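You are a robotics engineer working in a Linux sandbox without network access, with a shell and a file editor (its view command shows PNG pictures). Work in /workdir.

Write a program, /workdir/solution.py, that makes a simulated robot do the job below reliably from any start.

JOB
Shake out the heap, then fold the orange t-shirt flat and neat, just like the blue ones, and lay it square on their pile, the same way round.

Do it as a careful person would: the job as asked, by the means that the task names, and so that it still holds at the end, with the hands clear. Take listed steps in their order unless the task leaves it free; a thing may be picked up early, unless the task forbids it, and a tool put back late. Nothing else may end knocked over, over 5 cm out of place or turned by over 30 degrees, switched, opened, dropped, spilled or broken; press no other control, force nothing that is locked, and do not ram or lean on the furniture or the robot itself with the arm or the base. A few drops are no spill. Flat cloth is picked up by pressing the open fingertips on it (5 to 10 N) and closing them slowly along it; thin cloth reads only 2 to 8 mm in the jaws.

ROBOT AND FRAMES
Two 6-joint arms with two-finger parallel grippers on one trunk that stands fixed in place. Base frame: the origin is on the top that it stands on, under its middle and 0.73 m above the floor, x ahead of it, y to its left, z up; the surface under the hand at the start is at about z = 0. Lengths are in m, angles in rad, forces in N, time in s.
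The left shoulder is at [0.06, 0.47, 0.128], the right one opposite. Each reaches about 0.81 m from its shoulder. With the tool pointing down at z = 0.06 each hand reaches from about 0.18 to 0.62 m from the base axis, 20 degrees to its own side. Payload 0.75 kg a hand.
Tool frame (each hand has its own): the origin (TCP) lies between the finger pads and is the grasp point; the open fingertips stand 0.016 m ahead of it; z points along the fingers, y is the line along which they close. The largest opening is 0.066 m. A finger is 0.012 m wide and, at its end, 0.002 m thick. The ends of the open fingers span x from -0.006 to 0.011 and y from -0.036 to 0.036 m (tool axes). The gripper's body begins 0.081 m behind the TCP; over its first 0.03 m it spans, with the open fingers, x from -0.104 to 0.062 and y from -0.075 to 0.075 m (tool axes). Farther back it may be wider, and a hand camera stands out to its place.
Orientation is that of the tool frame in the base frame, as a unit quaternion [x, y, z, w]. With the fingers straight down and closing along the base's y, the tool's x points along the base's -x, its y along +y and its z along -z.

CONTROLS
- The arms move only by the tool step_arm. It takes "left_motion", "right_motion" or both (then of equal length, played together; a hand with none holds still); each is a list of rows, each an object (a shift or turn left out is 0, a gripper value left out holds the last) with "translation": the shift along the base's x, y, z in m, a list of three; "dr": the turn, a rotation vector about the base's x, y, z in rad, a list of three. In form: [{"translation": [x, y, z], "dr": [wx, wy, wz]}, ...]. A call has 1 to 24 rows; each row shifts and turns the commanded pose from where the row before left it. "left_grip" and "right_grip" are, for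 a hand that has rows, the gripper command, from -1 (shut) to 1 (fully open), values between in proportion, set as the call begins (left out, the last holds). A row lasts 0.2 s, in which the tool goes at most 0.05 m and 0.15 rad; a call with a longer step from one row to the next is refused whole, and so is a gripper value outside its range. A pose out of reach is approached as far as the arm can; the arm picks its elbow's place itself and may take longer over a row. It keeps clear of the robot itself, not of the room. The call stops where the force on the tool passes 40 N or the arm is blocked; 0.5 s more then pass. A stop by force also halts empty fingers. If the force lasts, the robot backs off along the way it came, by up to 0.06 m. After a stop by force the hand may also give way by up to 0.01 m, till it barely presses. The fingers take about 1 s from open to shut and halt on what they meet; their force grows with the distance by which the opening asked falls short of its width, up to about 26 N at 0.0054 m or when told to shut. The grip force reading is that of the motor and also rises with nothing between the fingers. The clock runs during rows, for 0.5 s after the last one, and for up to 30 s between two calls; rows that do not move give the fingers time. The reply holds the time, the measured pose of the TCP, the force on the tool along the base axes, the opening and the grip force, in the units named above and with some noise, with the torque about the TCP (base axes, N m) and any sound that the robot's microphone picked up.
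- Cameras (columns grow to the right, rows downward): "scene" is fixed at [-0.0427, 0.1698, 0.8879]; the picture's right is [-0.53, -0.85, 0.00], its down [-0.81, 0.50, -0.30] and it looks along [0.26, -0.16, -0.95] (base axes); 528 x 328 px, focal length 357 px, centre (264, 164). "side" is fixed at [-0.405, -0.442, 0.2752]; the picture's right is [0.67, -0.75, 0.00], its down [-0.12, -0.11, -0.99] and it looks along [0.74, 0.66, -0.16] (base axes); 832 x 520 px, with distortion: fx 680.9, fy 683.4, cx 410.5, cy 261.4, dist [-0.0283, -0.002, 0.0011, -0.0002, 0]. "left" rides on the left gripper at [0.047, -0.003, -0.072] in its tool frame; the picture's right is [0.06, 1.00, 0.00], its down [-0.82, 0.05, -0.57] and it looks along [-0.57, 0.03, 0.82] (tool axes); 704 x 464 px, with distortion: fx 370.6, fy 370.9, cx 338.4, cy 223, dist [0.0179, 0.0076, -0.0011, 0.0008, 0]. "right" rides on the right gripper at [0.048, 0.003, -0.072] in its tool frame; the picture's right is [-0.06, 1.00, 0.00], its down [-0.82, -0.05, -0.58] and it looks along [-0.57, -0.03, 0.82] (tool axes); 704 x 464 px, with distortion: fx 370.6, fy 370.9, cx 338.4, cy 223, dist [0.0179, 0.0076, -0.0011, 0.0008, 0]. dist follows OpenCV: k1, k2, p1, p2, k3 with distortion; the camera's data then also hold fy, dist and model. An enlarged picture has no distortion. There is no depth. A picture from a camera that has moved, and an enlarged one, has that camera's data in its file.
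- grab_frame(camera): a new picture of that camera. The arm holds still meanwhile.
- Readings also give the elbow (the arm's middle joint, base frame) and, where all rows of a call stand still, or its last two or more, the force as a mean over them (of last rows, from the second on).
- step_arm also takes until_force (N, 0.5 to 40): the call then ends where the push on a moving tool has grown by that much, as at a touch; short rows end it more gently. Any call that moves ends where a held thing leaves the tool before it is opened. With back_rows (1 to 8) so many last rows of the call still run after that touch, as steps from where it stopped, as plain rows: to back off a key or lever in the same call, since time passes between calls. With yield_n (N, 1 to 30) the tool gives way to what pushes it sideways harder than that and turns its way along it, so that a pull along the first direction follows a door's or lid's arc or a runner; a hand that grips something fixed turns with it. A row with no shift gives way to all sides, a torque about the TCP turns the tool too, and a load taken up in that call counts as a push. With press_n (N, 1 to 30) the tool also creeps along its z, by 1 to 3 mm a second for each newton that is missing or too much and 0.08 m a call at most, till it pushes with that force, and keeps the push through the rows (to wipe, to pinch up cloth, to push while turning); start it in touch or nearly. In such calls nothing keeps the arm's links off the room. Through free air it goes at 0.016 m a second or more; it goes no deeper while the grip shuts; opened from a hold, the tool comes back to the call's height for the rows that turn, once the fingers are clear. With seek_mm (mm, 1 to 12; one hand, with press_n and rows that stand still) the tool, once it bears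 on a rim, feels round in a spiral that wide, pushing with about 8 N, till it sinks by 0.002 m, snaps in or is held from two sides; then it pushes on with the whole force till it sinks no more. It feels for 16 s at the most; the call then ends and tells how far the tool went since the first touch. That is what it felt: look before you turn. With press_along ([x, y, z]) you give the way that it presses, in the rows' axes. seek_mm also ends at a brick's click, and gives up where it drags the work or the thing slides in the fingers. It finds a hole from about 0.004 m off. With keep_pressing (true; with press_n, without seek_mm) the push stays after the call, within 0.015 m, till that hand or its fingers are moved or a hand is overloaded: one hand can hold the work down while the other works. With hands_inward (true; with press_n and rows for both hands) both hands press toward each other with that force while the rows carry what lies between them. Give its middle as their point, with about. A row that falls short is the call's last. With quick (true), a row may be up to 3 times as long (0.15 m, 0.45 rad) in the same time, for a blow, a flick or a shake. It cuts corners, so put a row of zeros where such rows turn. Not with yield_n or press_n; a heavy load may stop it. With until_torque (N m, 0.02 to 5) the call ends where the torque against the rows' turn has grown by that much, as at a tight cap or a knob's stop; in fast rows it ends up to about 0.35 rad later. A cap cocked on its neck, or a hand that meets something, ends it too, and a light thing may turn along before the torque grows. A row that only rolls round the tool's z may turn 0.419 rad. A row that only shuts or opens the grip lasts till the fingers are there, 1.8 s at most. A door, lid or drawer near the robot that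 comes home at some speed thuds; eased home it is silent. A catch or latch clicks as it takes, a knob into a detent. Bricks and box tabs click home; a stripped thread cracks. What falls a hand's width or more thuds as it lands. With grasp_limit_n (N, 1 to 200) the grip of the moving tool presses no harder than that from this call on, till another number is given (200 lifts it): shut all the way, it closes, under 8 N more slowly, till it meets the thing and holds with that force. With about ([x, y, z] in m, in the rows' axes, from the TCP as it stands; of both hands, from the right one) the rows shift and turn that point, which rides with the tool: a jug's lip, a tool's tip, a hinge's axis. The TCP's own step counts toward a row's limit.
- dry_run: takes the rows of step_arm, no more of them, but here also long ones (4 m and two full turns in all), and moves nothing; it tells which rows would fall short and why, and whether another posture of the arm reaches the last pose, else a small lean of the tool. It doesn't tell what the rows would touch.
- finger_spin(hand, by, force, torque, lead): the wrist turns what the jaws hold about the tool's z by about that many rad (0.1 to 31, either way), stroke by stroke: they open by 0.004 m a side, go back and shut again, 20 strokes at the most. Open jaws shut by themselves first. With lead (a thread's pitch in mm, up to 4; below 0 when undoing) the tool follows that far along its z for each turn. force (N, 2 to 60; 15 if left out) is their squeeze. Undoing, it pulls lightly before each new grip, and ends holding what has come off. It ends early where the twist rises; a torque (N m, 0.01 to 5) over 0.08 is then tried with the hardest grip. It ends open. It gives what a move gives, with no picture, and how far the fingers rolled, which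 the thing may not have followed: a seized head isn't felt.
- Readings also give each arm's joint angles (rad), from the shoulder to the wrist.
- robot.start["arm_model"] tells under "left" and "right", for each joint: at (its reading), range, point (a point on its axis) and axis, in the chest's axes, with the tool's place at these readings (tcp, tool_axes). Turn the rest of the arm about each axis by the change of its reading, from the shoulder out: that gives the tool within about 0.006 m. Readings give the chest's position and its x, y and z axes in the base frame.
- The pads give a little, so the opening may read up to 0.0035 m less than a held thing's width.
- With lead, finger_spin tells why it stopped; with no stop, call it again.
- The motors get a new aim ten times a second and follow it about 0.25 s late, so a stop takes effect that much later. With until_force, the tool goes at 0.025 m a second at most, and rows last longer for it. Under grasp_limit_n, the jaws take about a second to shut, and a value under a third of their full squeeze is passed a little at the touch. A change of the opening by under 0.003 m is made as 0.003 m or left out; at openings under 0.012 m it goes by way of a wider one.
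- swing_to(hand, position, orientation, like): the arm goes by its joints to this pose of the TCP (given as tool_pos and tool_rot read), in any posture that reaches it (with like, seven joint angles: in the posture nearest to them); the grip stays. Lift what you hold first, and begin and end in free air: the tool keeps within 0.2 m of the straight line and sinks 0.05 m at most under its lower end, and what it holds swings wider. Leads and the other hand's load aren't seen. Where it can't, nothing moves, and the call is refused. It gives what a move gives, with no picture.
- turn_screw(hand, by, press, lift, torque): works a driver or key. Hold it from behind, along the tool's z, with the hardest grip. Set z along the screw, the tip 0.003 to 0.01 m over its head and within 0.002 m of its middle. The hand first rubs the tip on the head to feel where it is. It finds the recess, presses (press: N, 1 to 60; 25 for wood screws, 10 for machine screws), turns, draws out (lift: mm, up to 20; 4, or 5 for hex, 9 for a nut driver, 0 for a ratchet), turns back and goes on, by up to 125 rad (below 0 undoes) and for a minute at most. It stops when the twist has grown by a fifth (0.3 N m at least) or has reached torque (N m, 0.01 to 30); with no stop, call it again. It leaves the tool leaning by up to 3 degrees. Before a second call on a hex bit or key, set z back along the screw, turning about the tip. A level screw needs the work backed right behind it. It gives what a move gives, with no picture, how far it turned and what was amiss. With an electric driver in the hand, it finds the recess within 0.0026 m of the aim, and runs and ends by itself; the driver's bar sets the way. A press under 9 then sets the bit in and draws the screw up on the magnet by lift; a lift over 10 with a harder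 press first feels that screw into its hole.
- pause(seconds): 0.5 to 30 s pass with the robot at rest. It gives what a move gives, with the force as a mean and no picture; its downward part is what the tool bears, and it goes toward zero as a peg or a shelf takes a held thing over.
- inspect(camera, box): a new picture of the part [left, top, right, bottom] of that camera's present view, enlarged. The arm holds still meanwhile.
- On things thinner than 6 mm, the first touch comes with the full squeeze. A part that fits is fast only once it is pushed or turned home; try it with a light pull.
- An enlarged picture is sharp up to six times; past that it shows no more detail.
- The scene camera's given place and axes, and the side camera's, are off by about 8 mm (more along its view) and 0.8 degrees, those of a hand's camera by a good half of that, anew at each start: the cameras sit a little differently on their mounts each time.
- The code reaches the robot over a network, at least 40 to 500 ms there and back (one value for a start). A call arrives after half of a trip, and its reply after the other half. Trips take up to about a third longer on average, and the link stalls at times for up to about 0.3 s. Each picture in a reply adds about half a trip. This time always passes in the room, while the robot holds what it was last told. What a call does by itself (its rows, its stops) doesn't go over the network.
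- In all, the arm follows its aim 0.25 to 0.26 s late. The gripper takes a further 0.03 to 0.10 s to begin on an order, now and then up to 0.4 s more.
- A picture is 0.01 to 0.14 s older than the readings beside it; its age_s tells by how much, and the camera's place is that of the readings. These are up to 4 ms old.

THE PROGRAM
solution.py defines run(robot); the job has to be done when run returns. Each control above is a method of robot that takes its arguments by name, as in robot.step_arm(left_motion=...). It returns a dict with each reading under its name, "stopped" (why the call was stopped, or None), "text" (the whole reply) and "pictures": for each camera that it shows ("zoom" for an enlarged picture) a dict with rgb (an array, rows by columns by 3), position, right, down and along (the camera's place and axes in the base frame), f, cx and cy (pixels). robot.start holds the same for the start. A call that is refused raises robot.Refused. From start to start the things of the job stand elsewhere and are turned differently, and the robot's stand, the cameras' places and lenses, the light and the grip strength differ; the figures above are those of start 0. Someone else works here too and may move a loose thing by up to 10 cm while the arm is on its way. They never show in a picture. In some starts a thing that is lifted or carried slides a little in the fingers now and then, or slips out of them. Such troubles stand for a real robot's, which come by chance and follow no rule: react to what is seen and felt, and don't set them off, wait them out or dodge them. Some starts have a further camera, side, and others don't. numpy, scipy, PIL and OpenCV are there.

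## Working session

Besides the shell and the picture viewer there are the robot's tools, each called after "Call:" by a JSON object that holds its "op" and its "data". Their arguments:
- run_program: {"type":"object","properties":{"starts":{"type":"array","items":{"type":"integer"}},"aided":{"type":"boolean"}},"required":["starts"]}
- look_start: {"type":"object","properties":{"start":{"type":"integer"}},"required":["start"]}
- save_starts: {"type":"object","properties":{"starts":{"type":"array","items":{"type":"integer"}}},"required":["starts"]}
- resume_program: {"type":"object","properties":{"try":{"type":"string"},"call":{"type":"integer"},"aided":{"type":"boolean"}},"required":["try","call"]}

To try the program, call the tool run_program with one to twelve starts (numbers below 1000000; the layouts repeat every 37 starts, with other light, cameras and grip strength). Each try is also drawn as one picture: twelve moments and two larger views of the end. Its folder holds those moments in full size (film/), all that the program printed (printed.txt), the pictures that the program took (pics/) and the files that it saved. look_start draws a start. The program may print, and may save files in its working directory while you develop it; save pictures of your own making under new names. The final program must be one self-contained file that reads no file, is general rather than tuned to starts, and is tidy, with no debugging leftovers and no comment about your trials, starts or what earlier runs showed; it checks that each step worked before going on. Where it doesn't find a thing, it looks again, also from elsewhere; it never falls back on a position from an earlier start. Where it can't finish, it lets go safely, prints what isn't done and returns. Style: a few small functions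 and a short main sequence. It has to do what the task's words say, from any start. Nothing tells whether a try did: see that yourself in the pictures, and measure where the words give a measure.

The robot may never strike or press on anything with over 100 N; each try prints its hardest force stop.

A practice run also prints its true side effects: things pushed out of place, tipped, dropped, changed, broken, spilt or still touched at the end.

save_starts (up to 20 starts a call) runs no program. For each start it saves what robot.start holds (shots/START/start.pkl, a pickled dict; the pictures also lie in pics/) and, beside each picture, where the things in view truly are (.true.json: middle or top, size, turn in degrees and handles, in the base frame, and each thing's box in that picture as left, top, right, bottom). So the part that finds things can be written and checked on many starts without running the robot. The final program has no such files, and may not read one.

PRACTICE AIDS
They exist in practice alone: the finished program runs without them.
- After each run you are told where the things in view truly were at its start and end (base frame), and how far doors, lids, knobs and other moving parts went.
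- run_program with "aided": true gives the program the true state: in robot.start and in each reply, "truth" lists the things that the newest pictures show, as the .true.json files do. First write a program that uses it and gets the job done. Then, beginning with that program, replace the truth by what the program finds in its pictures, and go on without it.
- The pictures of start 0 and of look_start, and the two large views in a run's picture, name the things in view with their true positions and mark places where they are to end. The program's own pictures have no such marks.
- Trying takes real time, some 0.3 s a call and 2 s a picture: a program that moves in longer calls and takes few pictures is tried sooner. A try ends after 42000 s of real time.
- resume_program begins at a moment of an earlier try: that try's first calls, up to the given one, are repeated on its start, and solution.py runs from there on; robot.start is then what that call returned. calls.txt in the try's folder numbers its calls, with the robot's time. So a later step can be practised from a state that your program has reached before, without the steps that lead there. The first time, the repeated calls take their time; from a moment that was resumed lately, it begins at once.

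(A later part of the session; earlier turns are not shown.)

```bash
cd /workdir; ls; ls runs | tail -15; ls keep | tail -15; wc -l dev/job.py; sed -n 1,400p dev/job.py
```

```text
dev
keep
pics
runs
shots
solution.py
start0
042_start4
042_start5
042_start9
043_start0
043_start10
043_start11
043_start21
043_start26
043_start3
043_start39
043_start43
043_start44
043_start49
043_start5
043_start59
042_start4
042_start5
042_start9
043_start0
043_start10
043_start11
043_start21
043_start26
043_start3
043_start39
043_start43
043_start44
043_start49
043_start5
043_start59
1030 dev/job.py
"""Shake out the orange t-shirt, fold it like the blue ones and lay it on their pile."""
from collections import namedtuple
from contextlib import suppress
from functools import partial

import cv2
import numpy as np
from numpy.linalg import norm
from scipy import ndimage, stats
from scipy.spatial.transform import Rotation

HANDS = ("left", "right")
OTHER = {"left": "right", "right": "left"}
SIDE = {"left": 1.0, "right": -1.0}
SHOULDER = {h: np.array([0.06, 0.47 * SIDE[h], 0.128]) for h in HANDS}
LIMB, HAND_LENGTH, TIP, FULL_GAP = 0.303, 0.216, 0.016, 0.066
FARTHEST, WRIST_REACH, WRIST_BEND, WRIST_ROLL = 0.803, 0.58, (0.18, 2.0), 2.8

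# Pictures are resampled onto this map of the table.
CELL = 0.002
GRID = np.stack(np.meshgrid(np.arange(0.9, -0.2, -CELL), np.arange(0.6, -0.5, -CELL), indexing="ij"), -1)

# The flat shirt, as (across, toward the hem) from its middle.
HALF_WIDTH, PILE_TOP, RUN_UP = 0.102, 0.053, 0.34
HALF = np.array([(0.03, -0.222), (0.058, -0.236), (0.16, -0.191), (0.268, -0.128), (0.215, -0.031),
                 (0.173, -0.041), (0.173, 0.236)])
OUTLINE = np.vstack([HALF, HALF[::-1] * (-1, 1)])
HOLDS = np.array([(0.16, 0.22), (0.246, -0.122)])  # hem corner, sleeve tip
SKEW = {"left": 0.65, "right": -0.12}  # of the hands that lay the folded shirt down
TENSION = 5
PILE_SIZE = np.array([0.21, 0.235])
FOLDED = np.array([(0.06, -0.109), (0.1, -0.094), (0.101, 0.05), (0.095, 0.115)])


class Setback(Exception):
    """A step did not work out."""


def note(*a): pass


def require(condition, complaint):
    if not condition:
        raise Setback(complaint)


# ---------------------------------------------------------------- geometry

def at(xy, z):
    return np.array([xy[0], xy[1], z])


def direction(v):
    return np.arctan2(v[1], v[0])


def heading(angle):
    return np.stack([np.cos(angle), np.sin(angle)], -1)


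def turned(points, angle):
    return points[..., :1] * heading(angle) + points[..., 1:] * heading(angle + np.pi / 2)


def reach(hand, xy):
    return norm(xy - SHOULDER[hand][:2], axis=-1)


def along(polygon, step):
    return np.vstack([np.linspace(p, q, 1 + int(norm(q - p) / step), endpoint=False)
                      for p, q in zip(polygon, np.roll(polygon, -1, 0))])


class Site(namedtuple("Site", "middle angle hem_hand")):
    """A shirt lying crosswise before the robot, its hem toward one hand."""

    def point(self, away, toward_hem):
        return self.middle + turned(np.array([away, toward_hem * SIDE[self.hem_hand]]), self.angle)

    def local(self, xy):
        return turned(xy - self.middle, -self.angle) * (1, SIDE[self.hem_hand])

    def distance(self):
        return np.sum(self.middle * heading(self.angle), -1)

    def yaw(self, hand):
        return self.angle - SIDE[hand] * np.pi / 2

    def holds(self):
        return zip((self.hem_hand, OTHER[self.hem_hand]), HOLDS)


# ---------------------------------------------------------------- pictures

def cells(points):
    return np.rint((GRID[0, 0] - points) / CELL).astype(np.int32)


def sample(field, points):
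    i = np.clip(cells(points), 0, np.array(field.shape) - 1)
    return field[i[..., 0], i[..., 1]]


def filled(polygon):
    return cv2.fillPoly(np.zeros(GRID.shape[:2], np.uint8), [cells(polygon)[:, ::-1].copy()], 1) > 0


def depth_in(mask):
    """Distance from the mask's edge, positive inside."""
    inside, outside = (cv2.distanceTransform(m.astype(np.uint8), cv2.DIST_L2, 5).clip(0.5, 999) for m in (mask, ~mask))
    return (inside - outside) * CELL


def grown(mask, by):
    return depth_in(mask) > -by


def area(mask):
    return mask.sum() * CELL ** 2


def largest(mask):
    labels, count = ndimage.label(ndimage.binary_opening(mask, iterations=2))
    return ndimage.binary_fill_holes(labels == 1 + np.argmax(np.bincount(labels.ravel(), minlength=2)[1:]))


def further_in(mask, xy, by):
    points = GRID[mask]
    distances = norm(points - xy, axis=1)
    return xy + by * heading(direction(points[distances < distances.min() + 0.05].mean(0) - xy))


def project(pic, points):
    d = points - pic["position"]
    depth = np.maximum(d @ pic["along"], 1e-3)
    x, y = d @ pic["right"] / depth, d @ pic["down"] / depth
    k1, k2 = pic.get("dist", (0, 0))[:2]
    r = np.minimum(x * x + y * y, 4)
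    k = 1 + r * (k1 + r * k2)
    return np.stack([pic["cx"] + pic["f"] * x * k, pic["cy"] + pic.get("fy", pic["f"]) * y * k], -1)


def top_view(pic, z=0.005, part=True):
    """The picture (or a part of it) as a map of the plane at height z; black where it shows nothing."""
    uv = project(pic, np.dstack([GRID, np.full(GRID.shape[:2], z)])).astype(np.float32) - 0.5
    return cv2.remap(np.maximum(pic["rgb"], 1) * part, uv[..., 0], uv[..., 1], cv2.INTER_LINEAR)


def channels(view):
    return cv2.GaussianBlur(view.astype(np.float32), (0, 0), 0.7).transpose(2, 0, 1)


def orange(view):
    r, g, b = channels(view)
    return (r > 0.98 * g) & (r > 1.7 * b) & (r > 35)


def blue(view):
    r, g, b = channels(view)
    return (b > 1.45 * r) & (b > 1.17 * g) & (b > 20)


def shows_print(view, cloth):
    r, g, b = channels(view)
    return area((g > 0.72 * r) & (g > 1.5 * b) & grown(cloth, -0.01)) > 2e-4


def free_table(view, cloth):
    """The plain surface that the cloth lies on."""
    log = np.log(view.astype(np.float32) + 12)
    slope = np.max([ndimage.gaussian_gradient_magnitude(log[..., c], 1.5) for c in range(3)], 0)
    plain = ((slope < 0.03) | grown(cloth, 0.022)) & view.any(2)
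    labels, _ = ndimage.label(ndimage.binary_opening(plain, iterations=4))
    return grown(grown(labels == np.bincount(labels[cloth]).argmax(), 0.012), -0.006)


# ---------------------------------------------------------------- the shirt's outline
# A fit is (x, y, turn, fold normal, fold distance): the flat shirt, folded over along at most one line.

MAP_MIDDLE = GRID.mean((0, 1))
PATTERN = depth_in(filled(OUTLINE + MAP_MIDDLE))
RIM = along(OUTLINE, 0.03)


def past_fold(fit, q):
    normal = heading(fit[..., 3:4])
    return q[..., :1] * normal[..., :1] + q[..., 1:] * normal[..., 1:] - fit[..., None, 4:], normal


def placed(fit, q):
    d, normal = past_fold(fit, q)
    return turned(q - 2 * np.maximum(d, 0) * normal, fit[..., 2:3]) + fit[..., None, :2]


def fit_depth(fit, points):
    q = turned(points - fit[..., None, :2], -fit[..., 2:3])
    d, normal = past_fold(fit, q)
    layers = sample(PATTERN, q + MAP_MIDDLE), sample(PATTERN, q - 2 * d * normal + MAP_MIDDLE)
    return np.minimum(-d[..., 0], np.maximum(*layers))


def search(cost, seeds, spread, breadth=300, rounds=50):
    """Minimise cost by shrinking random steps from the best of the seeds."""
    rng, costs = np.random.default_rng(0), cost(seeds)
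    for keep, scale in zip(np.geomspace(breadth, 6, rounds).astype(int), np.geomspace(1, 0.05, rounds)):
        seeds, costs = seeds[np.argsort(costs)[:keep]], np.sort(costs)[:keep]
        trials = seeds + rng.normal(size=(max(3, breadth // keep), *seeds.shape)) * spread * scale
        trials, costs = np.vstack([seeds[None], trials]), np.vstack([costs, cost(trials)])
        seeds, costs = trials[costs.argmin(0), np.arange(len(seeds))], costs.min(0)
    return seeds[costs.argmin()], costs.min()


def misfit(*distances):
    return sum(np.log1p((d / 0.008) ** 2).mean(-1) for d in distances)


def edge_points(mask, hidden):
    """Points picked at random from the visible part of the mask's edge."""
    return np.random.default_rng(0).permutation(GRID[mask & ~ndimage.binary_erosion(mask) & ~grown(hidden & ~mask, 0.006)])[:200]


def fit_shirt(cloth, hidden, site=None, fold=1.0):
    """The best fit to the cloth's silhouette; given a site, that of a shirt lying about there, its near side folded at fold."""
    edge, outside = edge_points(cloth, hidden)[:130], np.maximum(-depth_in(cloth | hidden), 0)
    require(len(edge) > 50, "too little of the shirt's edge is in view")

    def cost(fit):
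        return misfit(fit_depth(fit, edge), sample(outside, placed(fit, RIM)))
    if site:
        guesses = (np.array([[*site.middle, site.angle + flip + turn, np.pi - flip, fold] for turn in np.linspace(-0.4, 0.4, 61)]) for flip in (0, np.pi))
        fits = [search(cost, seeds, [0.02, 0.02, 0.08, 0.06, 0.012], 60) for seeds in guesses]
        return min(fits, key=lambda f: f[1] + 0.3 * (site_of(f[0]).hem_hand != site.hem_hand))
    seeds = np.random.default_rng(0).uniform([-0.04, -0.04, 0, 0, 0], [0.04, 0.04, 2 * np.pi, 2 * np.pi, 0.55], (12000, 5))
    seeds[:, 4] **= 2
    seeds[:, :2] += GRID[cloth].mean(0) - placed(seeds, 0.75 * RIM).mean(1)
    return search(cost, seeds, [0.02, 0.02, 0.15, 0.2, 0.025], 700)


def flaw(cloth, hidden, fit, cost):
    """How far the cloth is from lying as flat as the fit (1 is good enough), and whether more so at the hem."""
    missing = np.maximum(-sample(depth_in(cloth | hidden), placed(fit, RIM)), 0)
    allowed = np.where(RIM[:, 1] > 0, 0.024, 0.014)
    return max(cost / 0.5, (missing / allowed)[abs(RIM[:, 0]) < 0.13].max()), missing @ np.sign(RIM[:, 1] - 0.03) > 0


def site_of(fit):
    return Site(fit[:2], np.arctan(np.tan(fit[2])), "left" if np.cos(fit[2]) > 0 else "right")


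# ---------------------------------------------------------------- the table

def aligned(pic, edge, guess):
    """The turn of the camera, close to the guess, that brings the cloth's edge in its picture onto these points."""
    view, place = top_view(pic, part=pic["clear"]), pic["position"]
    rays = np.c_[edge, np.full(len(edge), 0.005)] - place
    depth = depth_in(orange(view))

    def shown(turn):
        d = rays - np.cross(turn[..., None, :], rays)
        return place[:2] + d[..., :2] * rays[:, 2:] / d[..., 2:]
    rays = rays[sample(depth_in(view.any(2)), shown(guess)) > 0.03]
    if len(rays) < 15:
        return guess
    seeds = guess + np.random.default_rng(0).normal(0, 0.04, (1500, 3))
    return search(lambda turn: misfit(sample(depth, shown(turn))) + 30 * np.sum((turn - guess) ** 2, -1), seeds, 0.015, 60, 25)[0]


def blended(view, extra):
    """The view, with what it misses taken from the extra one."""
    valid = grown(extra.any(2), -0.006)
    both = valid & view.any(2)
    weight = np.where(valid, np.clip(depth_in(view.any(2)) / 0.03, 0, 1), 1)[..., None]
    return weight * view + (1 - weight) * extra * np.median(view[both] / np.maximum(extra[both], 1), 0)


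class Table:
    """A map of the table from the scene camera, filled in from a hand's camera where that shows too little."""

    def __init__(self, arms):
        self.arms, self.turns, self.clutter = arms, {h: np.zeros(3) for h in HANDS}, GRID[..., 0] < -0.03
        heap, view = self.look(whole=True)
        self.clutter = grown(orange(view) & ~grown(heap, 0.016), 0.004)
        self.seen = depth_in(view.any(2))
        self.free = free_table(view, heap)
        self.room = np.min([depth_in(self.free | (self.seen < 0.012)), norm(GRID, axis=2) - 0.05,
                            *(reach(h, GRID) - 0.11 for h in HANDS)], 0)
        self.shaking_site = self.best_site(self.lacks_to_shake, "left")
        self.sites = {h: self.best_site(self.lacks_to_fold, h) for h in HANDS}

    def look(self, whole=False):
        """The cloth's mask and the map."""
        view = top_view(self.arms.robot.grab_frame(camera="scene")["pictures"]["scene"])
        cloth, unseen = largest(orange(view) & ~self.clutter), ~view.any(2)
        wanted = grown(cloth, 0.01) | (whole or area(cloth) < 0.003) & (norm(GRID - (0.22, 0), axis=2) < 0.22)
        for hand in HANDS:
            if area(wanted & unseen & (SIDE[hand] * GRID[..., 1] > 0)) > 0.0004 and not self.arms.holds(hand):
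                view = blended(view, self.from_above(hand, edge_points(cloth, unseen)))
                cloth, unseen = largest(orange(view) & ~self.clutter), ~view.any(2)
        require(area(cloth) > 0.003, "the orange shirt is not in view")
        return cloth, view

    def from_above(self, hand, edge):
        arms, side = self.arms, SIDE[hand]
        with suppress(Setback):
            arms.go({hand: [arms.pose(hand, (0.34, 0.31 * side) - arms.offset[hand], 0.5, -3.1 * side, (0.68, -0.3 * side))]}, FULL_GAP, 0.1)
        pic = arms.picture(hand)
        arms.go({hand: [arms.parked(hand)]}, step=0.1)
        self.turns[hand] = aligned(pic, edge, self.turns[hand])
        note("turn", hand, self.turns[hand].round(3))
        pic.update({axis: Rotation.from_rotvec(self.turns[hand]).apply(pic[axis]) for axis in ("right", "down", "along")})
        return top_view(pic, part=pic["clear"])

    def hidden(self, cloth, view):
        """Where the map tells nothing of the cloth: off the free table, out of view or under an arm."""
        return grown(~self.free | (view.max(2) < 0.6 * np.median(view[self.free & ~cloth & view.any(2)])), 0.006)

    def best_site(self, lacks, hem_hand):
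        def cost(p):
            return np.sum(np.maximum(list(lacks(Site(p[..., :2], p[..., 2], hem_hand))), 0) ** 2, 0) + 1e-3 * p[..., 2] ** 2
        seeds = np.random.default_rng(0).uniform([0.1, -0.2, -0.8], [0.4, 0.2, 0.8], (2000, 3))
        p, c = search(cost, seeds, [0.01, 0.01, 0.05], 40, 20)
        note("site", hem_hand, p.round(3), round(c * 1000, 1))
        return Site(p[:2], p[2], hem_hand)

    def cramped(self, site, outline, ends):
        """By how much a shirt laid at the site lacks room or view, and the hands that lay it lack room or reach."""
        for q in outline:
            yield from (0.3 * (0.03 - sample(field, site.point(*q))) for field in (self.room, self.seen))
        for hand, (a, b) in ends:
            end = site.point(a, b)
            yield from (4 * (0.2 - reach(hand, end)), 4 * (0.15 - norm(end, axis=-1)), 0.4 * (0.05 - end[..., 0]),
                        0.5 * (reach(hand, site.point(RUN_UP, b)) - 0.66))

    def lacks_to_shake(self, site):
        yield from self.cramped(site, along(np.array([(-0.13, -0.27), (0.19, -0.1), (0.19, 0.1), (-0.13, 0.27)]), 0.06),
                                [("left", (-0.11, 0.24)), ("right", (-0.11, -0.24))])
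        yield from (9 * (0.18 - site.distance()), 0.2 * (site.distance() - 0.22))
        for hand in HANDS:
            sleeve = site.point(0.18, -0.03 * SIDE[hand])
            yield from (2 * (0.04 - sample(self.room, sleeve)), 2 * (reach(hand, sleeve) - 0.66))

    def lacks_to_fold(self, site):
        yield from self.cramped(site, RIM[RIM[:, 0] > -0.18][::2], [(h, (0.02 - a, b)) for h, (a, b) in site.holds()])
        yield from (0.02 - sample(self.room, site.point(a, b)) for a in (-0.11, 0.11) for b in np.linspace(-0.23, 0.23, 14))
        for hand, q in site.holds():
            yield from (4 * (0.035 - sample(self.room, site.point(*q))), reach(hand, site.point(*q)) - 0.56)
        yield from (3 * (reach(site.hem_hand, site.point(0.1, -0.18)) - 0.69),
                    3 * (reach(OTHER[site.hem_hand], site.point(0.08, 0.22)) - 0.72), 9 * (0.2 - site.distance()))

    def hold_near(self, cloth, hand, xy, depth=0.013):
        """The spot just inside the cloth's edge that the hand can pinch nearest to xy, and how far off it is."""
        points = GRID[cloth]
        misses = norm(points - xy, axis=1) + 2 * abs(depth_in(cloth)[cloth] - depth) + ~self.can_pinch(hand, points)
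        return points[misses.argmin()], misses.min()

    def can_pinch(self, hand, xy):
        return (sample(self.room, xy) > 0.005) & (abs(reach(hand, xy + self.arms.offset[hand]) - 0.445) < 0.275) & (norm(xy, axis=-1) > 0.11)


# ---------------------------------------------------------------- the arms
# A pose is (x, y, z, yaw, tilt x, tilt y): the fingertips' place, the heading across which they close,
# and the way and angle by which the fingers lean from straight down.

def tilted(tilt):
    return Rotation.from_rotvec(tilt @ np.array([(0, -1, 0), (1, 0, 0)]))


def fingers(tilt):
    return tilted(tilt).apply([0, 0, -1])


def moved(pose, by):
    return pose + np.pad(by, (0, 6 - len(by)))


def within_reach(arm, yaw, tilt):
    """The yaw and tilt nearest to those asked with which the fingertips get to arm from the shoulder."""
    leans, outward = np.linspace(-1, 2, 301), heading(direction(arm))
    tilts = np.multiply(tilt, np.clip((0.77 - norm(arm)) / 0.05, 0, 1)) + leans[:, None] * outward
    wrists = arm - HAND_LENGTH * fingers(tilts)
    span = norm(wrists, axis=1)
    slopes = np.arccos(wrists[:, 2] / span) + np.arccos(np.minimum(span / (2 * LIMB), 1))
    bends = np.pi - np.sum(tilts * heading(direction(wrists.T)), 1) - slopes
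    i = np.argmin(np.maximum(span - WRIST_REACH, 0) + abs(bends - np.clip(bends, *WRIST_BEND)) + 0.055 * abs(leans))
    _, elbow_axis, forearm = Rotation.from_euler("ZY", [direction(wrists[i]), slopes[i]]).as_matrix().T
    wrist_axis = tilted(-tilts[i]).apply(np.cross(forearm, fingers(tilts[i])) + 0.1 * elbow_axis)
    unrolled = direction([wrist_axis[1], -wrist_axis[0]])
    return unrolled if yaw is None else np.clip(yaw, unrolled - WRIST_ROLL, unrolled + WRIST_ROLL), *tilts[i]


def steps_between(start, end, count):
    """The TCP's shifts and turns along the way from one pose to another."""
    poses = np.linspace(start, end, count + 1)
    turns = tilted(poses[:, 4:]) * Rotation.from_rotvec(poses[:, 3:4] * (0, 0, 1))
    return np.diff(poses[:, :3] - TIP * fingers(poses[:, 4:]), axis=0), (turns[1:] * turns[:-1].inv()).as_rotvec()


class Arms:
    """Both arms, moved by the places of their fingertips."""
```

```bash
cd /workdir; sed -n 400,760p dev/job.py
```

```text
    def __init__(self, robot):
        self.robot, self.now = robot, robot.start
        self.aim = {h: self.measured(h) for h in HANDS}
        self.offset = {h: np.zeros(2) for h in HANDS}  # from the scene camera's map to each hand's own

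    def measured(self, hand):
        turn, joints = Rotation.from_quat(self.now[hand + "_tool_rot"]), self.now[hand + "_joint angles"]
        ahead = turn.apply([0, 0, 1])
        tilt = np.arctan2(norm(ahead[:2]), -ahead[2]) * heading(direction(ahead))
        yaw = np.unwrap([SIDE[hand] * (joints[-1] - joints[0]), direction((tilted(-tilt) * turn).apply([-1, 0, 0]))])[1]
        return np.array([*self.now[hand + "_tool_pos"] + TIP * ahead, yaw, *tilt])

    def tip(self, hand):
        return self.measured(hand)[:3] - at(self.offset[hand], 0)

    def holds(self, hand, least=0.0004):
        return least < self.now[hand + "_finger_gap"] < 0.025

    def pose(self, hand, xy, z, yaw=None, tilt=(0, 0)):
        tip = at(xy + self.offset[hand], z)
        return np.array([*tip, *within_reach(tip - SHOULDER[hand], yaw, tilt)])

    def withdrawn(self, hand, by):
        return moved(self.aim[hand], -by * fingers(self.aim[hand][4:]))

    def shifted(self, hand, by):
        x, y, z, yaw, *tilt = moved(self.aim[hand], by)
        return self.pose(hand, (x, y) - self.offset[hand], z, yaw, tilt)

    def parked(self, hand):
        return self.pose(hand, (0.29, 0.42 * SIDE[hand]), 0.18)

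    def call(self, rows, ends, gap, **options):
        grips = {} if gap is None else {h + "_grip": 2 * gap / FULL_GAP - 1 for h in rows}
        self.now = self.robot.step_arm(**{h + "_motion": r for h, r in rows.items()}, **grips, **options)
        pressed = np.array(options.get("press_along", (0, 0, 0)))
        for h in ends:
            pose = self.measured(h)
            ends[h] = moved(ends[h], ((pose - ends[h])[:3] @ pressed + 0.006) * pressed)
            sag = 0.01 if rows[h][-1]["translation"][2] < -0.01 else 0.05  # friction holds a rising arm low
            lag = np.clip(ends[h] - pose, (-0.01, -0.01, -0.01, -0.1, -0.1, -0.1), (0.01, 0.01, sag, 0.1, 0.1, 0.1))
            self.aim[h] = pose if self.now["stopped"] else pose + lag
        require(not self.now["stopped"], self.now["stopped"])
        require(all(norm((ends[h] - self.aim[h])[:2]) < 0.03 for h in ends), "an arm fell short of its aim")

    def go(self, paths, gap=None, step=0.049, **options):
        """Lead each hand through its list of poses, the hands keeping time with each other."""
        rows, poses = {h: [] for h in paths}, {h: [self.aim[h]] for h in paths}
        for i in range(max(map(len, paths.values()))):
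            legs = {h: (poses[h][-1], path[min(i, len(path) - 1)]) for h, path in paths.items()}
            longest = 8 * norm([steps_between(*leg, 8) for leg in legs.values()], axis=3).max((0, 2))
            count = 1 + int(max(longest / (step, max(0.145, 3 * step))))
            for h, leg in legs.items():
                rows[h] += [{"translation": d.tolist(), "dr": w.tolist()} for d, w in zip(*steps_between(*leg, count))]
                poses[h] += list(np.linspace(*leg, count + 1)[1:])
        if step > 0.05:
            options["quick"] = True
        for i in range(0, max(map(len, rows.values())), 24):
            self.call({h: rows[h][i:i + 24] for h in paths}, {h: poses[h][:i + 25][-1] for h in paths}, gap, **options)

    def carry(self, paths, **options):
        self.go(paths, **options)
        require(all(map(self.holds, paths)), "the cloth slipped from the fingers")

    def settle(self, poses):
        """Make up for what the soft joints have left of the way to these poses."""
        for _ in range(4):
            rest = {h: np.clip(pose - self.measured(h), -0.02, 0.02)[:3] for h, pose in poses.items()}
            if np.abs(list(rest.values())).max() < 0.004:
                break
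            self.go({h: 2 * [moved(self.aim[h], rest[h])] for h in poses})

    def apart(self):
        return (self.tip("left") - self.tip("right"))[:2]

    def tauten(self):
        """Lift the hands a little and draw them apart until the cloth between them is taut."""
        across = heading(direction(self.apart()))
        self.go({h: [moved(self.aim[h], at(0.01 * SIDE[h] * across, 0.025))] for h in HANDS}, step=0.015)
        self.go({"left": 20 * [self.aim["left"]]}, press_n=TENSION, press_along=at(across, 0).tolist())

    def let_go(self, hands=HANDS, gap=0.035, brush=None):
        """Open the fingers and draw them back, or on by the shift brush to wipe the held edge flat; then park."""
        paths = {}
        for h in hands:
            back = -fingers(self.aim[h][4:])
            clear = 0.04 * back if brush is None else at(brush, 0.012)
            paths[h] = [self.shifted(h, by) for by in (0.001 * back, 0.002 * back, clear / 2, clear, clear + 0.01 * back + (0, 0, 0.06))] + [self.parked(h)]
        self.go(paths, gap, 0.09)

    def picture(self, hand):
        """The hand camera's picture, with a mask of the part that is clear of the fingers."""
        pic = dict(self.robot.grab_frame(camera=hand)["pictures"][hand])
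        u, v = project(pic, self.measured(hand)[:3])
        rows, columns = np.indices(pic["rgb"].shape[:2])[..., None]
        between = (5 * self.now[hand + "_finger_gap"] - 0.06) * pic["f"] + 0.3 * np.maximum(rows - v, 0)
        return {**pic, "clear": (rows < v - 0.11 * pic["f"]) | (abs(columns - u) < between)}

    def sight(self, hand, xy, cloth, colour=orange, z=0.005):
        """Match the hand camera's view of the cloth near xy with the map, and so correct that hand's offset."""
        pic = self.picture(hand)
        found = colour(top_view(pic, z))
        known = grown(top_view(pic, z, pic["clear"]).any(2), -0.003) & (norm(GRID - xy - self.offset[hand], axis=2) < 0.08)
        if found[known].sum() < 60:
            return
        steps = np.arange(-0.04, 0.041, CELL)
        shifts = np.stack(np.meshgrid(steps, steps), -1).reshape(-1, 2)
        wrong = (sample(cloth, GRID[known][::3] - self.offset[hand] - shifts[:, None]) != found[known][::3]).mean(1)
        best = np.argmin(wrong + 30 * np.sum(shifts ** 2, 1))
        slant = (xy + self.offset[hand] - pic["position"][:2]) / (pic["position"][2] - z)
        doubt = np.clip(norm(slant) - 0.7, 0, 1) * (shifts[best] @ slant) / (slant @ slant)  # seen aslant, raised cloth seems farther off
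        if wrong[best] < 0.2:
            self.offset[hand] = np.clip(self.offset[hand] + shifts[best] - doubt * slant, -0.05, 0.05)
        note("sight", hand, xy.round(3), self.offset[hand].round(3), round(wrong[best], 3))

    def over(self, hand, spot, z, back=0.0):
        xy, yaw, *tilt = spot
        pose = self.pose(hand, xy, z, yaw, *tilt)
        if reach(hand, xy + self.offset[hand]) > 0.59:  # only fingers that close across their lean both meet the table
            level = self.pose(hand, xy, z)[3]
            pose = self.pose(hand, xy, z, level + np.pi * np.fix((pose[3] - level) / 2.2), *tilt)
        return moved(pose, -back * fingers(pose[4:]))

    def hover(self, spots, gap, z=0.0):
        self.go({h: [self.over(h, s, z + up, 0.05) for up in (0.07, 0.025)] for h, s in spots.items()}, gap, 0.07)

    def press(self, paths, gap=None, step=0.049, force=6):
        self.go(paths, gap, step, press_n=force, press_along=[0, 0, -1])

    def touch(self, spots, z=0.0):
        """Press the open fingertips on each hand's (place, yaw, tilt)."""
        for slack in (0.0, 0.01):
            low = {h: z + slack + np.interp(reach(h, s[0]), (0.55, 0.72), (0.004, 0.022)) for h, s in spots.items()}
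            with suppress(Setback):
                self.go({h: [self.over(h, s, low[h] + 0.03)] for h, s in spots.items()})
                return self.press({h: [self.over(h, s, low[h] + up) for up in [0.012] + 6 * [0]] for h, s in spots.items()})

    def pinch(self, spots, z=0.0):
        """Touch the spots and close the fingers; True if all hold cloth."""
        self.touch(spots, z)
        for _ in range(2):
            with suppress(Setback):
                self.press({h: [self.withdrawn(h, 0.0004 * i) for i in range(1, 6)] for h in spots}, 0)
                break
        return all(map(self.holds, spots))

    def scoop(self, spots, shifts):
        """Touch the table at the spots, slide a finger under the cloth and close; True if both hands hold all its layers."""
        self.hover(spots, 0.045, 0.019)
        self.touch(spots, 0.019)
        for move in (partial(self.press, force=3), self.go, self.go):
            with suppress(Setback):
                move({h: [self.shifted(h, at(spots[h][0] + shifts[h] + self.offset[h] - self.aim[h][:2], 0.002))] for h in spots}, step=0.0035)
                break
        self.go({h: 5 * [self.aim[h]] for h in spots}, 0)
        if all(self.holds(h, 0.0045) for h in spots):
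            with suppress(Setback):
                self.tauten()
        return all(self.holds(h, 0.0045) for h in spots)

    def slip_out(self, hand, z):
        """Bring the hand to the height z, open it and draw its lower finger out from under the cloth; then park."""
        self.settle({hand: moved(self.measured(hand), (0, 0, z - self.tip(hand)[2]))})
        out = -heading(direction(self.aim[hand][4:]))
        self.go({hand: [self.shifted(hand, at(way * out, up)) for way, up in ((0, 0.002), (0, 0.004), (0, 0.005), (0.055, 0.012))]}, 0.04, 0.02)
        self.let_go([hand], 0.04)

    def take(self, spots, cloth, gap=0.036, least=0.0004):
        """Pinch the cloth at each hand's spot, again where the jaws hold less than least."""
        for _ in range(3):
            self.hover(spots, gap)
            for h, (xy, *_) in spots.items():
                self.sight(h, xy, cloth)
            self.pinch(spots)
            spots = {h: (further_in(cloth, xy, 0.004), *rest) for h, (xy, *rest) in spots.items() if not self.holds(h, least)}
            if not spots:
                return True
            self.go({h: [self.withdrawn(h, by) for by in (0.005, 0.012)] for h in spots}, gap)
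        return False


# ---------------------------------------------------------------- spreading

def far_tip(table, cloth, hand, origin):
    """A spot just inside that end of the cloth which is farthest from origin."""
    points = GRID[cloth]
    points = points[table.can_pinch(hand, points)]
    require(len(points), "the shirt is out of reach")
    return further_in(cloth, points[norm(points - origin, axis=1).argmax()], 0.016)


def trail(arms, hand, x, length):
    """Let the shirt hang from one hand and draw it out on the table toward that hand's side."""
    y = min(length - 0.33, 0.06)
    way = (-0.08, 0.3), (y, length + 0.03), (y - 0.05, length - 0.05), (-0.2, 0.15), (0.2 - length if length < 0.5 else -0.33, 0.13)
    arms.carry({hand: [arms.pose(hand, (x + 0.04 * (y < -0.3), -y * SIDE[hand]), z) for y, z in way]}, step=0.07)


def take_far_tip(arms, table, hand, origin):
    for _ in range(3):
        cloth, _ = table.look()
        spot = far_tip(table, cloth, hand, origin)
        note("tip", spot)
        require(norm(spot - arms.tip(OTHER[hand])[:2]) > 0.25, "the shirt hangs bunched up")
        if arms.take({hand: (spot, None)}, cloth, 0.04):
            return
        arms.let_go([hand])
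    raise Setback("the end of the shirt could not be picked up")


def lean_back(xy):
    """A tilt that keeps the wrist out in front while the fingertips come close to the robot."""
    return np.clip((xy[0] - 0.1) / HAND_LENGTH, -0.45, 0), 0


def shake_and_lay(arms, ends, far_end, angle, slack=0.0):
    """Shake the shirt and draw it onto the table against the heading angle, from far_end to the hands' ends."""
    away = heading(angle)
    drops = {h: (far_end - ends[h]) @ away for h in HANDS}

    def hanging(h, ahead, above):
        return at(ends[h] + turned(np.array([drops[h] + ahead, -SIDE[h] * slack / 2]), angle), drops[h] + above)

    def lead(way, step):
        arms.carry({h: [arms.pose(h, p[:2], p[2], angle - SIDE[h] * np.pi / 2, lean_back(p)) for p in way(h)] for h in HANDS}, step=step)
    run_up = max(a for a in np.arange(-0.2, 0.11, 0.01) if a == -0.2 or all(norm(hanging(h, a, 0.04) - SHOULDER[h]) < 0.75 for h in HANDS))
    lead(lambda h: [hanging(h, run_up - 0.16, 0.06)], 0.07)
    lead(lambda h: [hanging(h, run_up - 0.09 - 0.08 * (i % 2), 0.09 - 0.05 * (i % 2)) for i in range(5)], 0.13)
    lead(lambda h: [hanging(h, run_up, 0.04), hanging(h, run_up, 0.02), at(ends[h] + 0.05 * away, 0.06), at(ends[h], 0.03)], 0.049)


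def put_down(arms):
    middle = (arms.tip("left") + arms.tip("right")) / 2
    arms.go({h: [moved(arms.aim[h], at(0.05 * (middle - arms.tip(h)), -0.018))] for h in HANDS})
    arms.let_go()


def loosen(arms, table, cloth, x):
    """Pick up the heap by its middle, be it on the table or on the pile, and draw it out."""
    spot = GRID.reshape(-1, 2)[np.argmax(depth_in(cloth))]
    hand = "right" if reach("right", spot) < 0.7 else "left"
    for z in np.maximum((0.05, 0), 0.065 * (hand == "left" and not sample(table.free, spot))):
        arms.hover({hand: (spot, None)}, 0.04, z)
        if arms.pinch({hand: (spot, None)}, z):
            break
    arms.carry({hand: [arms.shifted(hand, (0, 0, 0.22))]})
    trail(arms, hand, x, 0.38)
    arms.let_go([hand])


def shake_out(arms, table):
    """Go hand over hand to two far ends of the shirt, shake it between them and lay it down."""
    site, (cloth, _) = table.shaking_site, table.look()
    x = np.clip(site.middle[0] - 0.02, 0.17, 0.21)
    heaped = area(cloth & table.free) < 0.05
    if heaped:
        loosen(arms, table, cloth, x)
    take_far_tip(arms, table, "right", (x, -0.4) if heaped else (-0.5, 0))
    trail(arms, "right", x, 0.53)
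    take_far_tip(arms, table, "left", (x, -0.4))
    span = min(0.52, norm(arms.apart()) + 0.45 * arms.tip("right")[2])
    note("span", round(span, 3))
    shake_and_lay(arms, {h: site.point(-0.11, SIDE[h] * span / 2) for h in HANDS}, site.point(0.24, 0), site.angle)
    put_down(arms)


def open_side(table, cloth, fit, sides=(1, -1)):
    """Spots for both hands, first the hem corner and then the sleeve tip of the side that lies most open, or None."""
    depth, choices = depth_in(cloth), []
    for holds in (HOLDS * (s, 1) for s in sides):
        d, normal = past_fold(fit, holds)
        doubled = np.sum(abs(d[:, 0]) * (sample(PATTERN, holds - 2 * d * normal + MAP_MIDDLE) > -0.01))
        buried = sum(abs(sample(depth, placed(fit, RIM[norm(RIM - q, axis=1) < 0.06]))).mean() for q in holds)
        for hands in (HANDS, HANDS[::-1]):
            spots, misses = zip(*(table.hold_near(cloth, h, p) for h, p in zip(hands, placed(fit, holds))))
            flaw = doubled + buried + sum(misses) + 0.3 * max(0, max(map(reach, hands, spots)) - 0.55)
            note("side", hands[0], np.round([doubled, buried, flaw], 3), np.round(spots, 3).tolist())
            if flaw < 0.2 and norm(spots[0] - spots[1]) > 0.26:
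                choices.append((flaw, {h: (p, direction(q - p)) for h, p, q in zip(hands, spots, spots[::-1])}))
    return min(choices, key=lambda c: c[0])[1] if choices else None


def take_side(arms, table, site, fold):
    """Pinch the hem corner and sleeve of one side; of a shirt laid at a site, the far one. Returns the hem's hand, the fit and its flaw."""
    for _ in range(3):
        cloth, view = table.look()
        if area(cloth) < 0.07:
            break
        hidden = table.hidden(cloth, view) | (site.local(GRID)[..., 0] < -0.08 if site and not fold else False)
        fit, cost = fit_shirt(cloth, hidden, site, fold or 1.0)
        note("fit", fit.round(3).tolist(), round(cost, 2), "area", round(area(cloth), 3), "flaw", round(flaw(cloth, hidden, fit, cost)[0], 2))
        spots = open_side(table, cloth, fit, [SIDE[site_of(fit).hem_hand]] if site else (1, -1))
        if cost > 1.25 or not spots:
            break
        if arms.take(spots, cloth):
            return next(iter(spots)), fit, flaw(cloth, hidden, fit, cost)[0]
        arms.let_go()
    return None, None, None


def lay_sideways(arms, table, site, tolerance):
    """Lay the shirt, held by one side, at the site. Returns where it lies, and whether flat on its front."""
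    holds = np.array([site.point(0.02 - a, b) for a, b in HOLDS])
    squeeze = min(0.345, norm(arms.apart()) + 0.02) / norm(holds[0] - holds[1])
    ends = {h: holds.mean(0) + squeeze * (p - holds.mean(0)) for (h, _), p in zip(site.holds(), holds)}
    for slant in (0.15, 0.25):  # the hem's hand is held higher, or the shoulders roll in
        shake_and_lay(arms, ends, site.point(0.265, -0.128), site.angle - slant * SIDE[site.hem_hand], 0.015)
        laid, foldable, rumpled, at_hem = as_laid(arms, table, site, slant)
        if not foldable or rumpled < tolerance or at_hem:
            break
    return laid, foldable and rumpled < tolerance


def as_laid(arms, table, site, tag):
    cloth, view = table.look()
    hidden = table.hidden(cloth, view) | (site.local(GRID)[..., 0] < -0.1)
    fit, cost = fit_shirt(cloth, hidden, site)
    laid, (rumpled, at_hem) = site_of(fit), flaw(cloth, hidden, fit, cost)
    astray = max(norm(laid.local(arms.tip(h)[:2]) - (0.02 - a, b)) for h, (a, b) in laid.holds())
    note("laid", fit.round(3).tolist(), round(cost, 2), "s", tag, "flaw", round(rumpled, 2), "astray", round(astray, 3), "print", shows_print(view, cloth), "apart", round(norm(arms.apart()), 3))
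    return laid, astray < 0.075 and not shows_print(view, cloth), rumpled, at_hem


# ---------------------------------------------------------------- folding

def crease(table, site, sign):
    """The line (slope and distance from the middle) of the folded edge on one side of the shirt, or None."""
    cloth, view = table.look()
    a, b = site.local(edge_points(cloth, table.hidden(cloth, view))).T
    on = (abs(sign * a - 0.11) < 0.045) & (abs(b - 0.02) < 0.19)
    return stats.theilslopes(sign * a[on], b[on], method="joint")[:2] if on.sum() > 6 and np.ptp(b[on]) > 0.08 else None


def fold_side(arms, table, site, sign, line):
    """Turn the held side of the shirt (the far one if sign is 1) over, until it creases at the distance line from the middle."""
    def pose(hand, a, b, z, turn):
        xy = site.point(sign * a, b)
        return arms.pose(hand, xy, z, site.yaw(hand), sign * max(0.19 * turn, sign * lean_back(xy)[0]) * heading(site.angle))
    ends, paths = {}, {}
    for (h, (held, _)), taken_up in zip(site.holds(), (0.014, 0.025)):
        a, b = site.local(arms.tip(h)[:2])
        held = min(held, abs(a) + 0.04)
        ends[h] = np.array([2 * line - held + taken_up + 0.015 * (sign < 0), b])
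        paths[h] = [pose(h, np.interp(np.cos(t), (-1, 1), (ends[h][0], abs(a))), b, 0.016 + 0.6 * (held - line) * np.sin(t), t)
                    for t in np.linspace(0, np.pi, 6)[1:]]
    arms.carry(paths, step=0.045)
    for _ in range(3):
        found = crease(table, site, sign)
        excess = {h: np.clip(np.polyval(found, 0.8 * b) - line, -0.02, 0.02) if found else 0.0 for h, (_, b) in ends.items()}
        note("crease", sign, round(line, 3), found and np.round(found, 3), {h: round(x, 3) for h, x in excess.items()})
        if max(map(abs, excess.values())) < 0.004:
            break
        ends = {h: end - (1.6 * excess[h], 0) for h, end in ends.items()}
        arms.carry({h: [pose(h, *end, z, np.pi) for z in (0.03, 0.016, 0.016)] for h, end in ends.items()})
    arms.let_go(brush=-sign * 0.035 * heading(site.angle))


def spread_and_fold_sides(arms, table):
    """Shake the shirt and turn it over until it lies flat on its front, then fold in both sides."""
    site = fold = None
```

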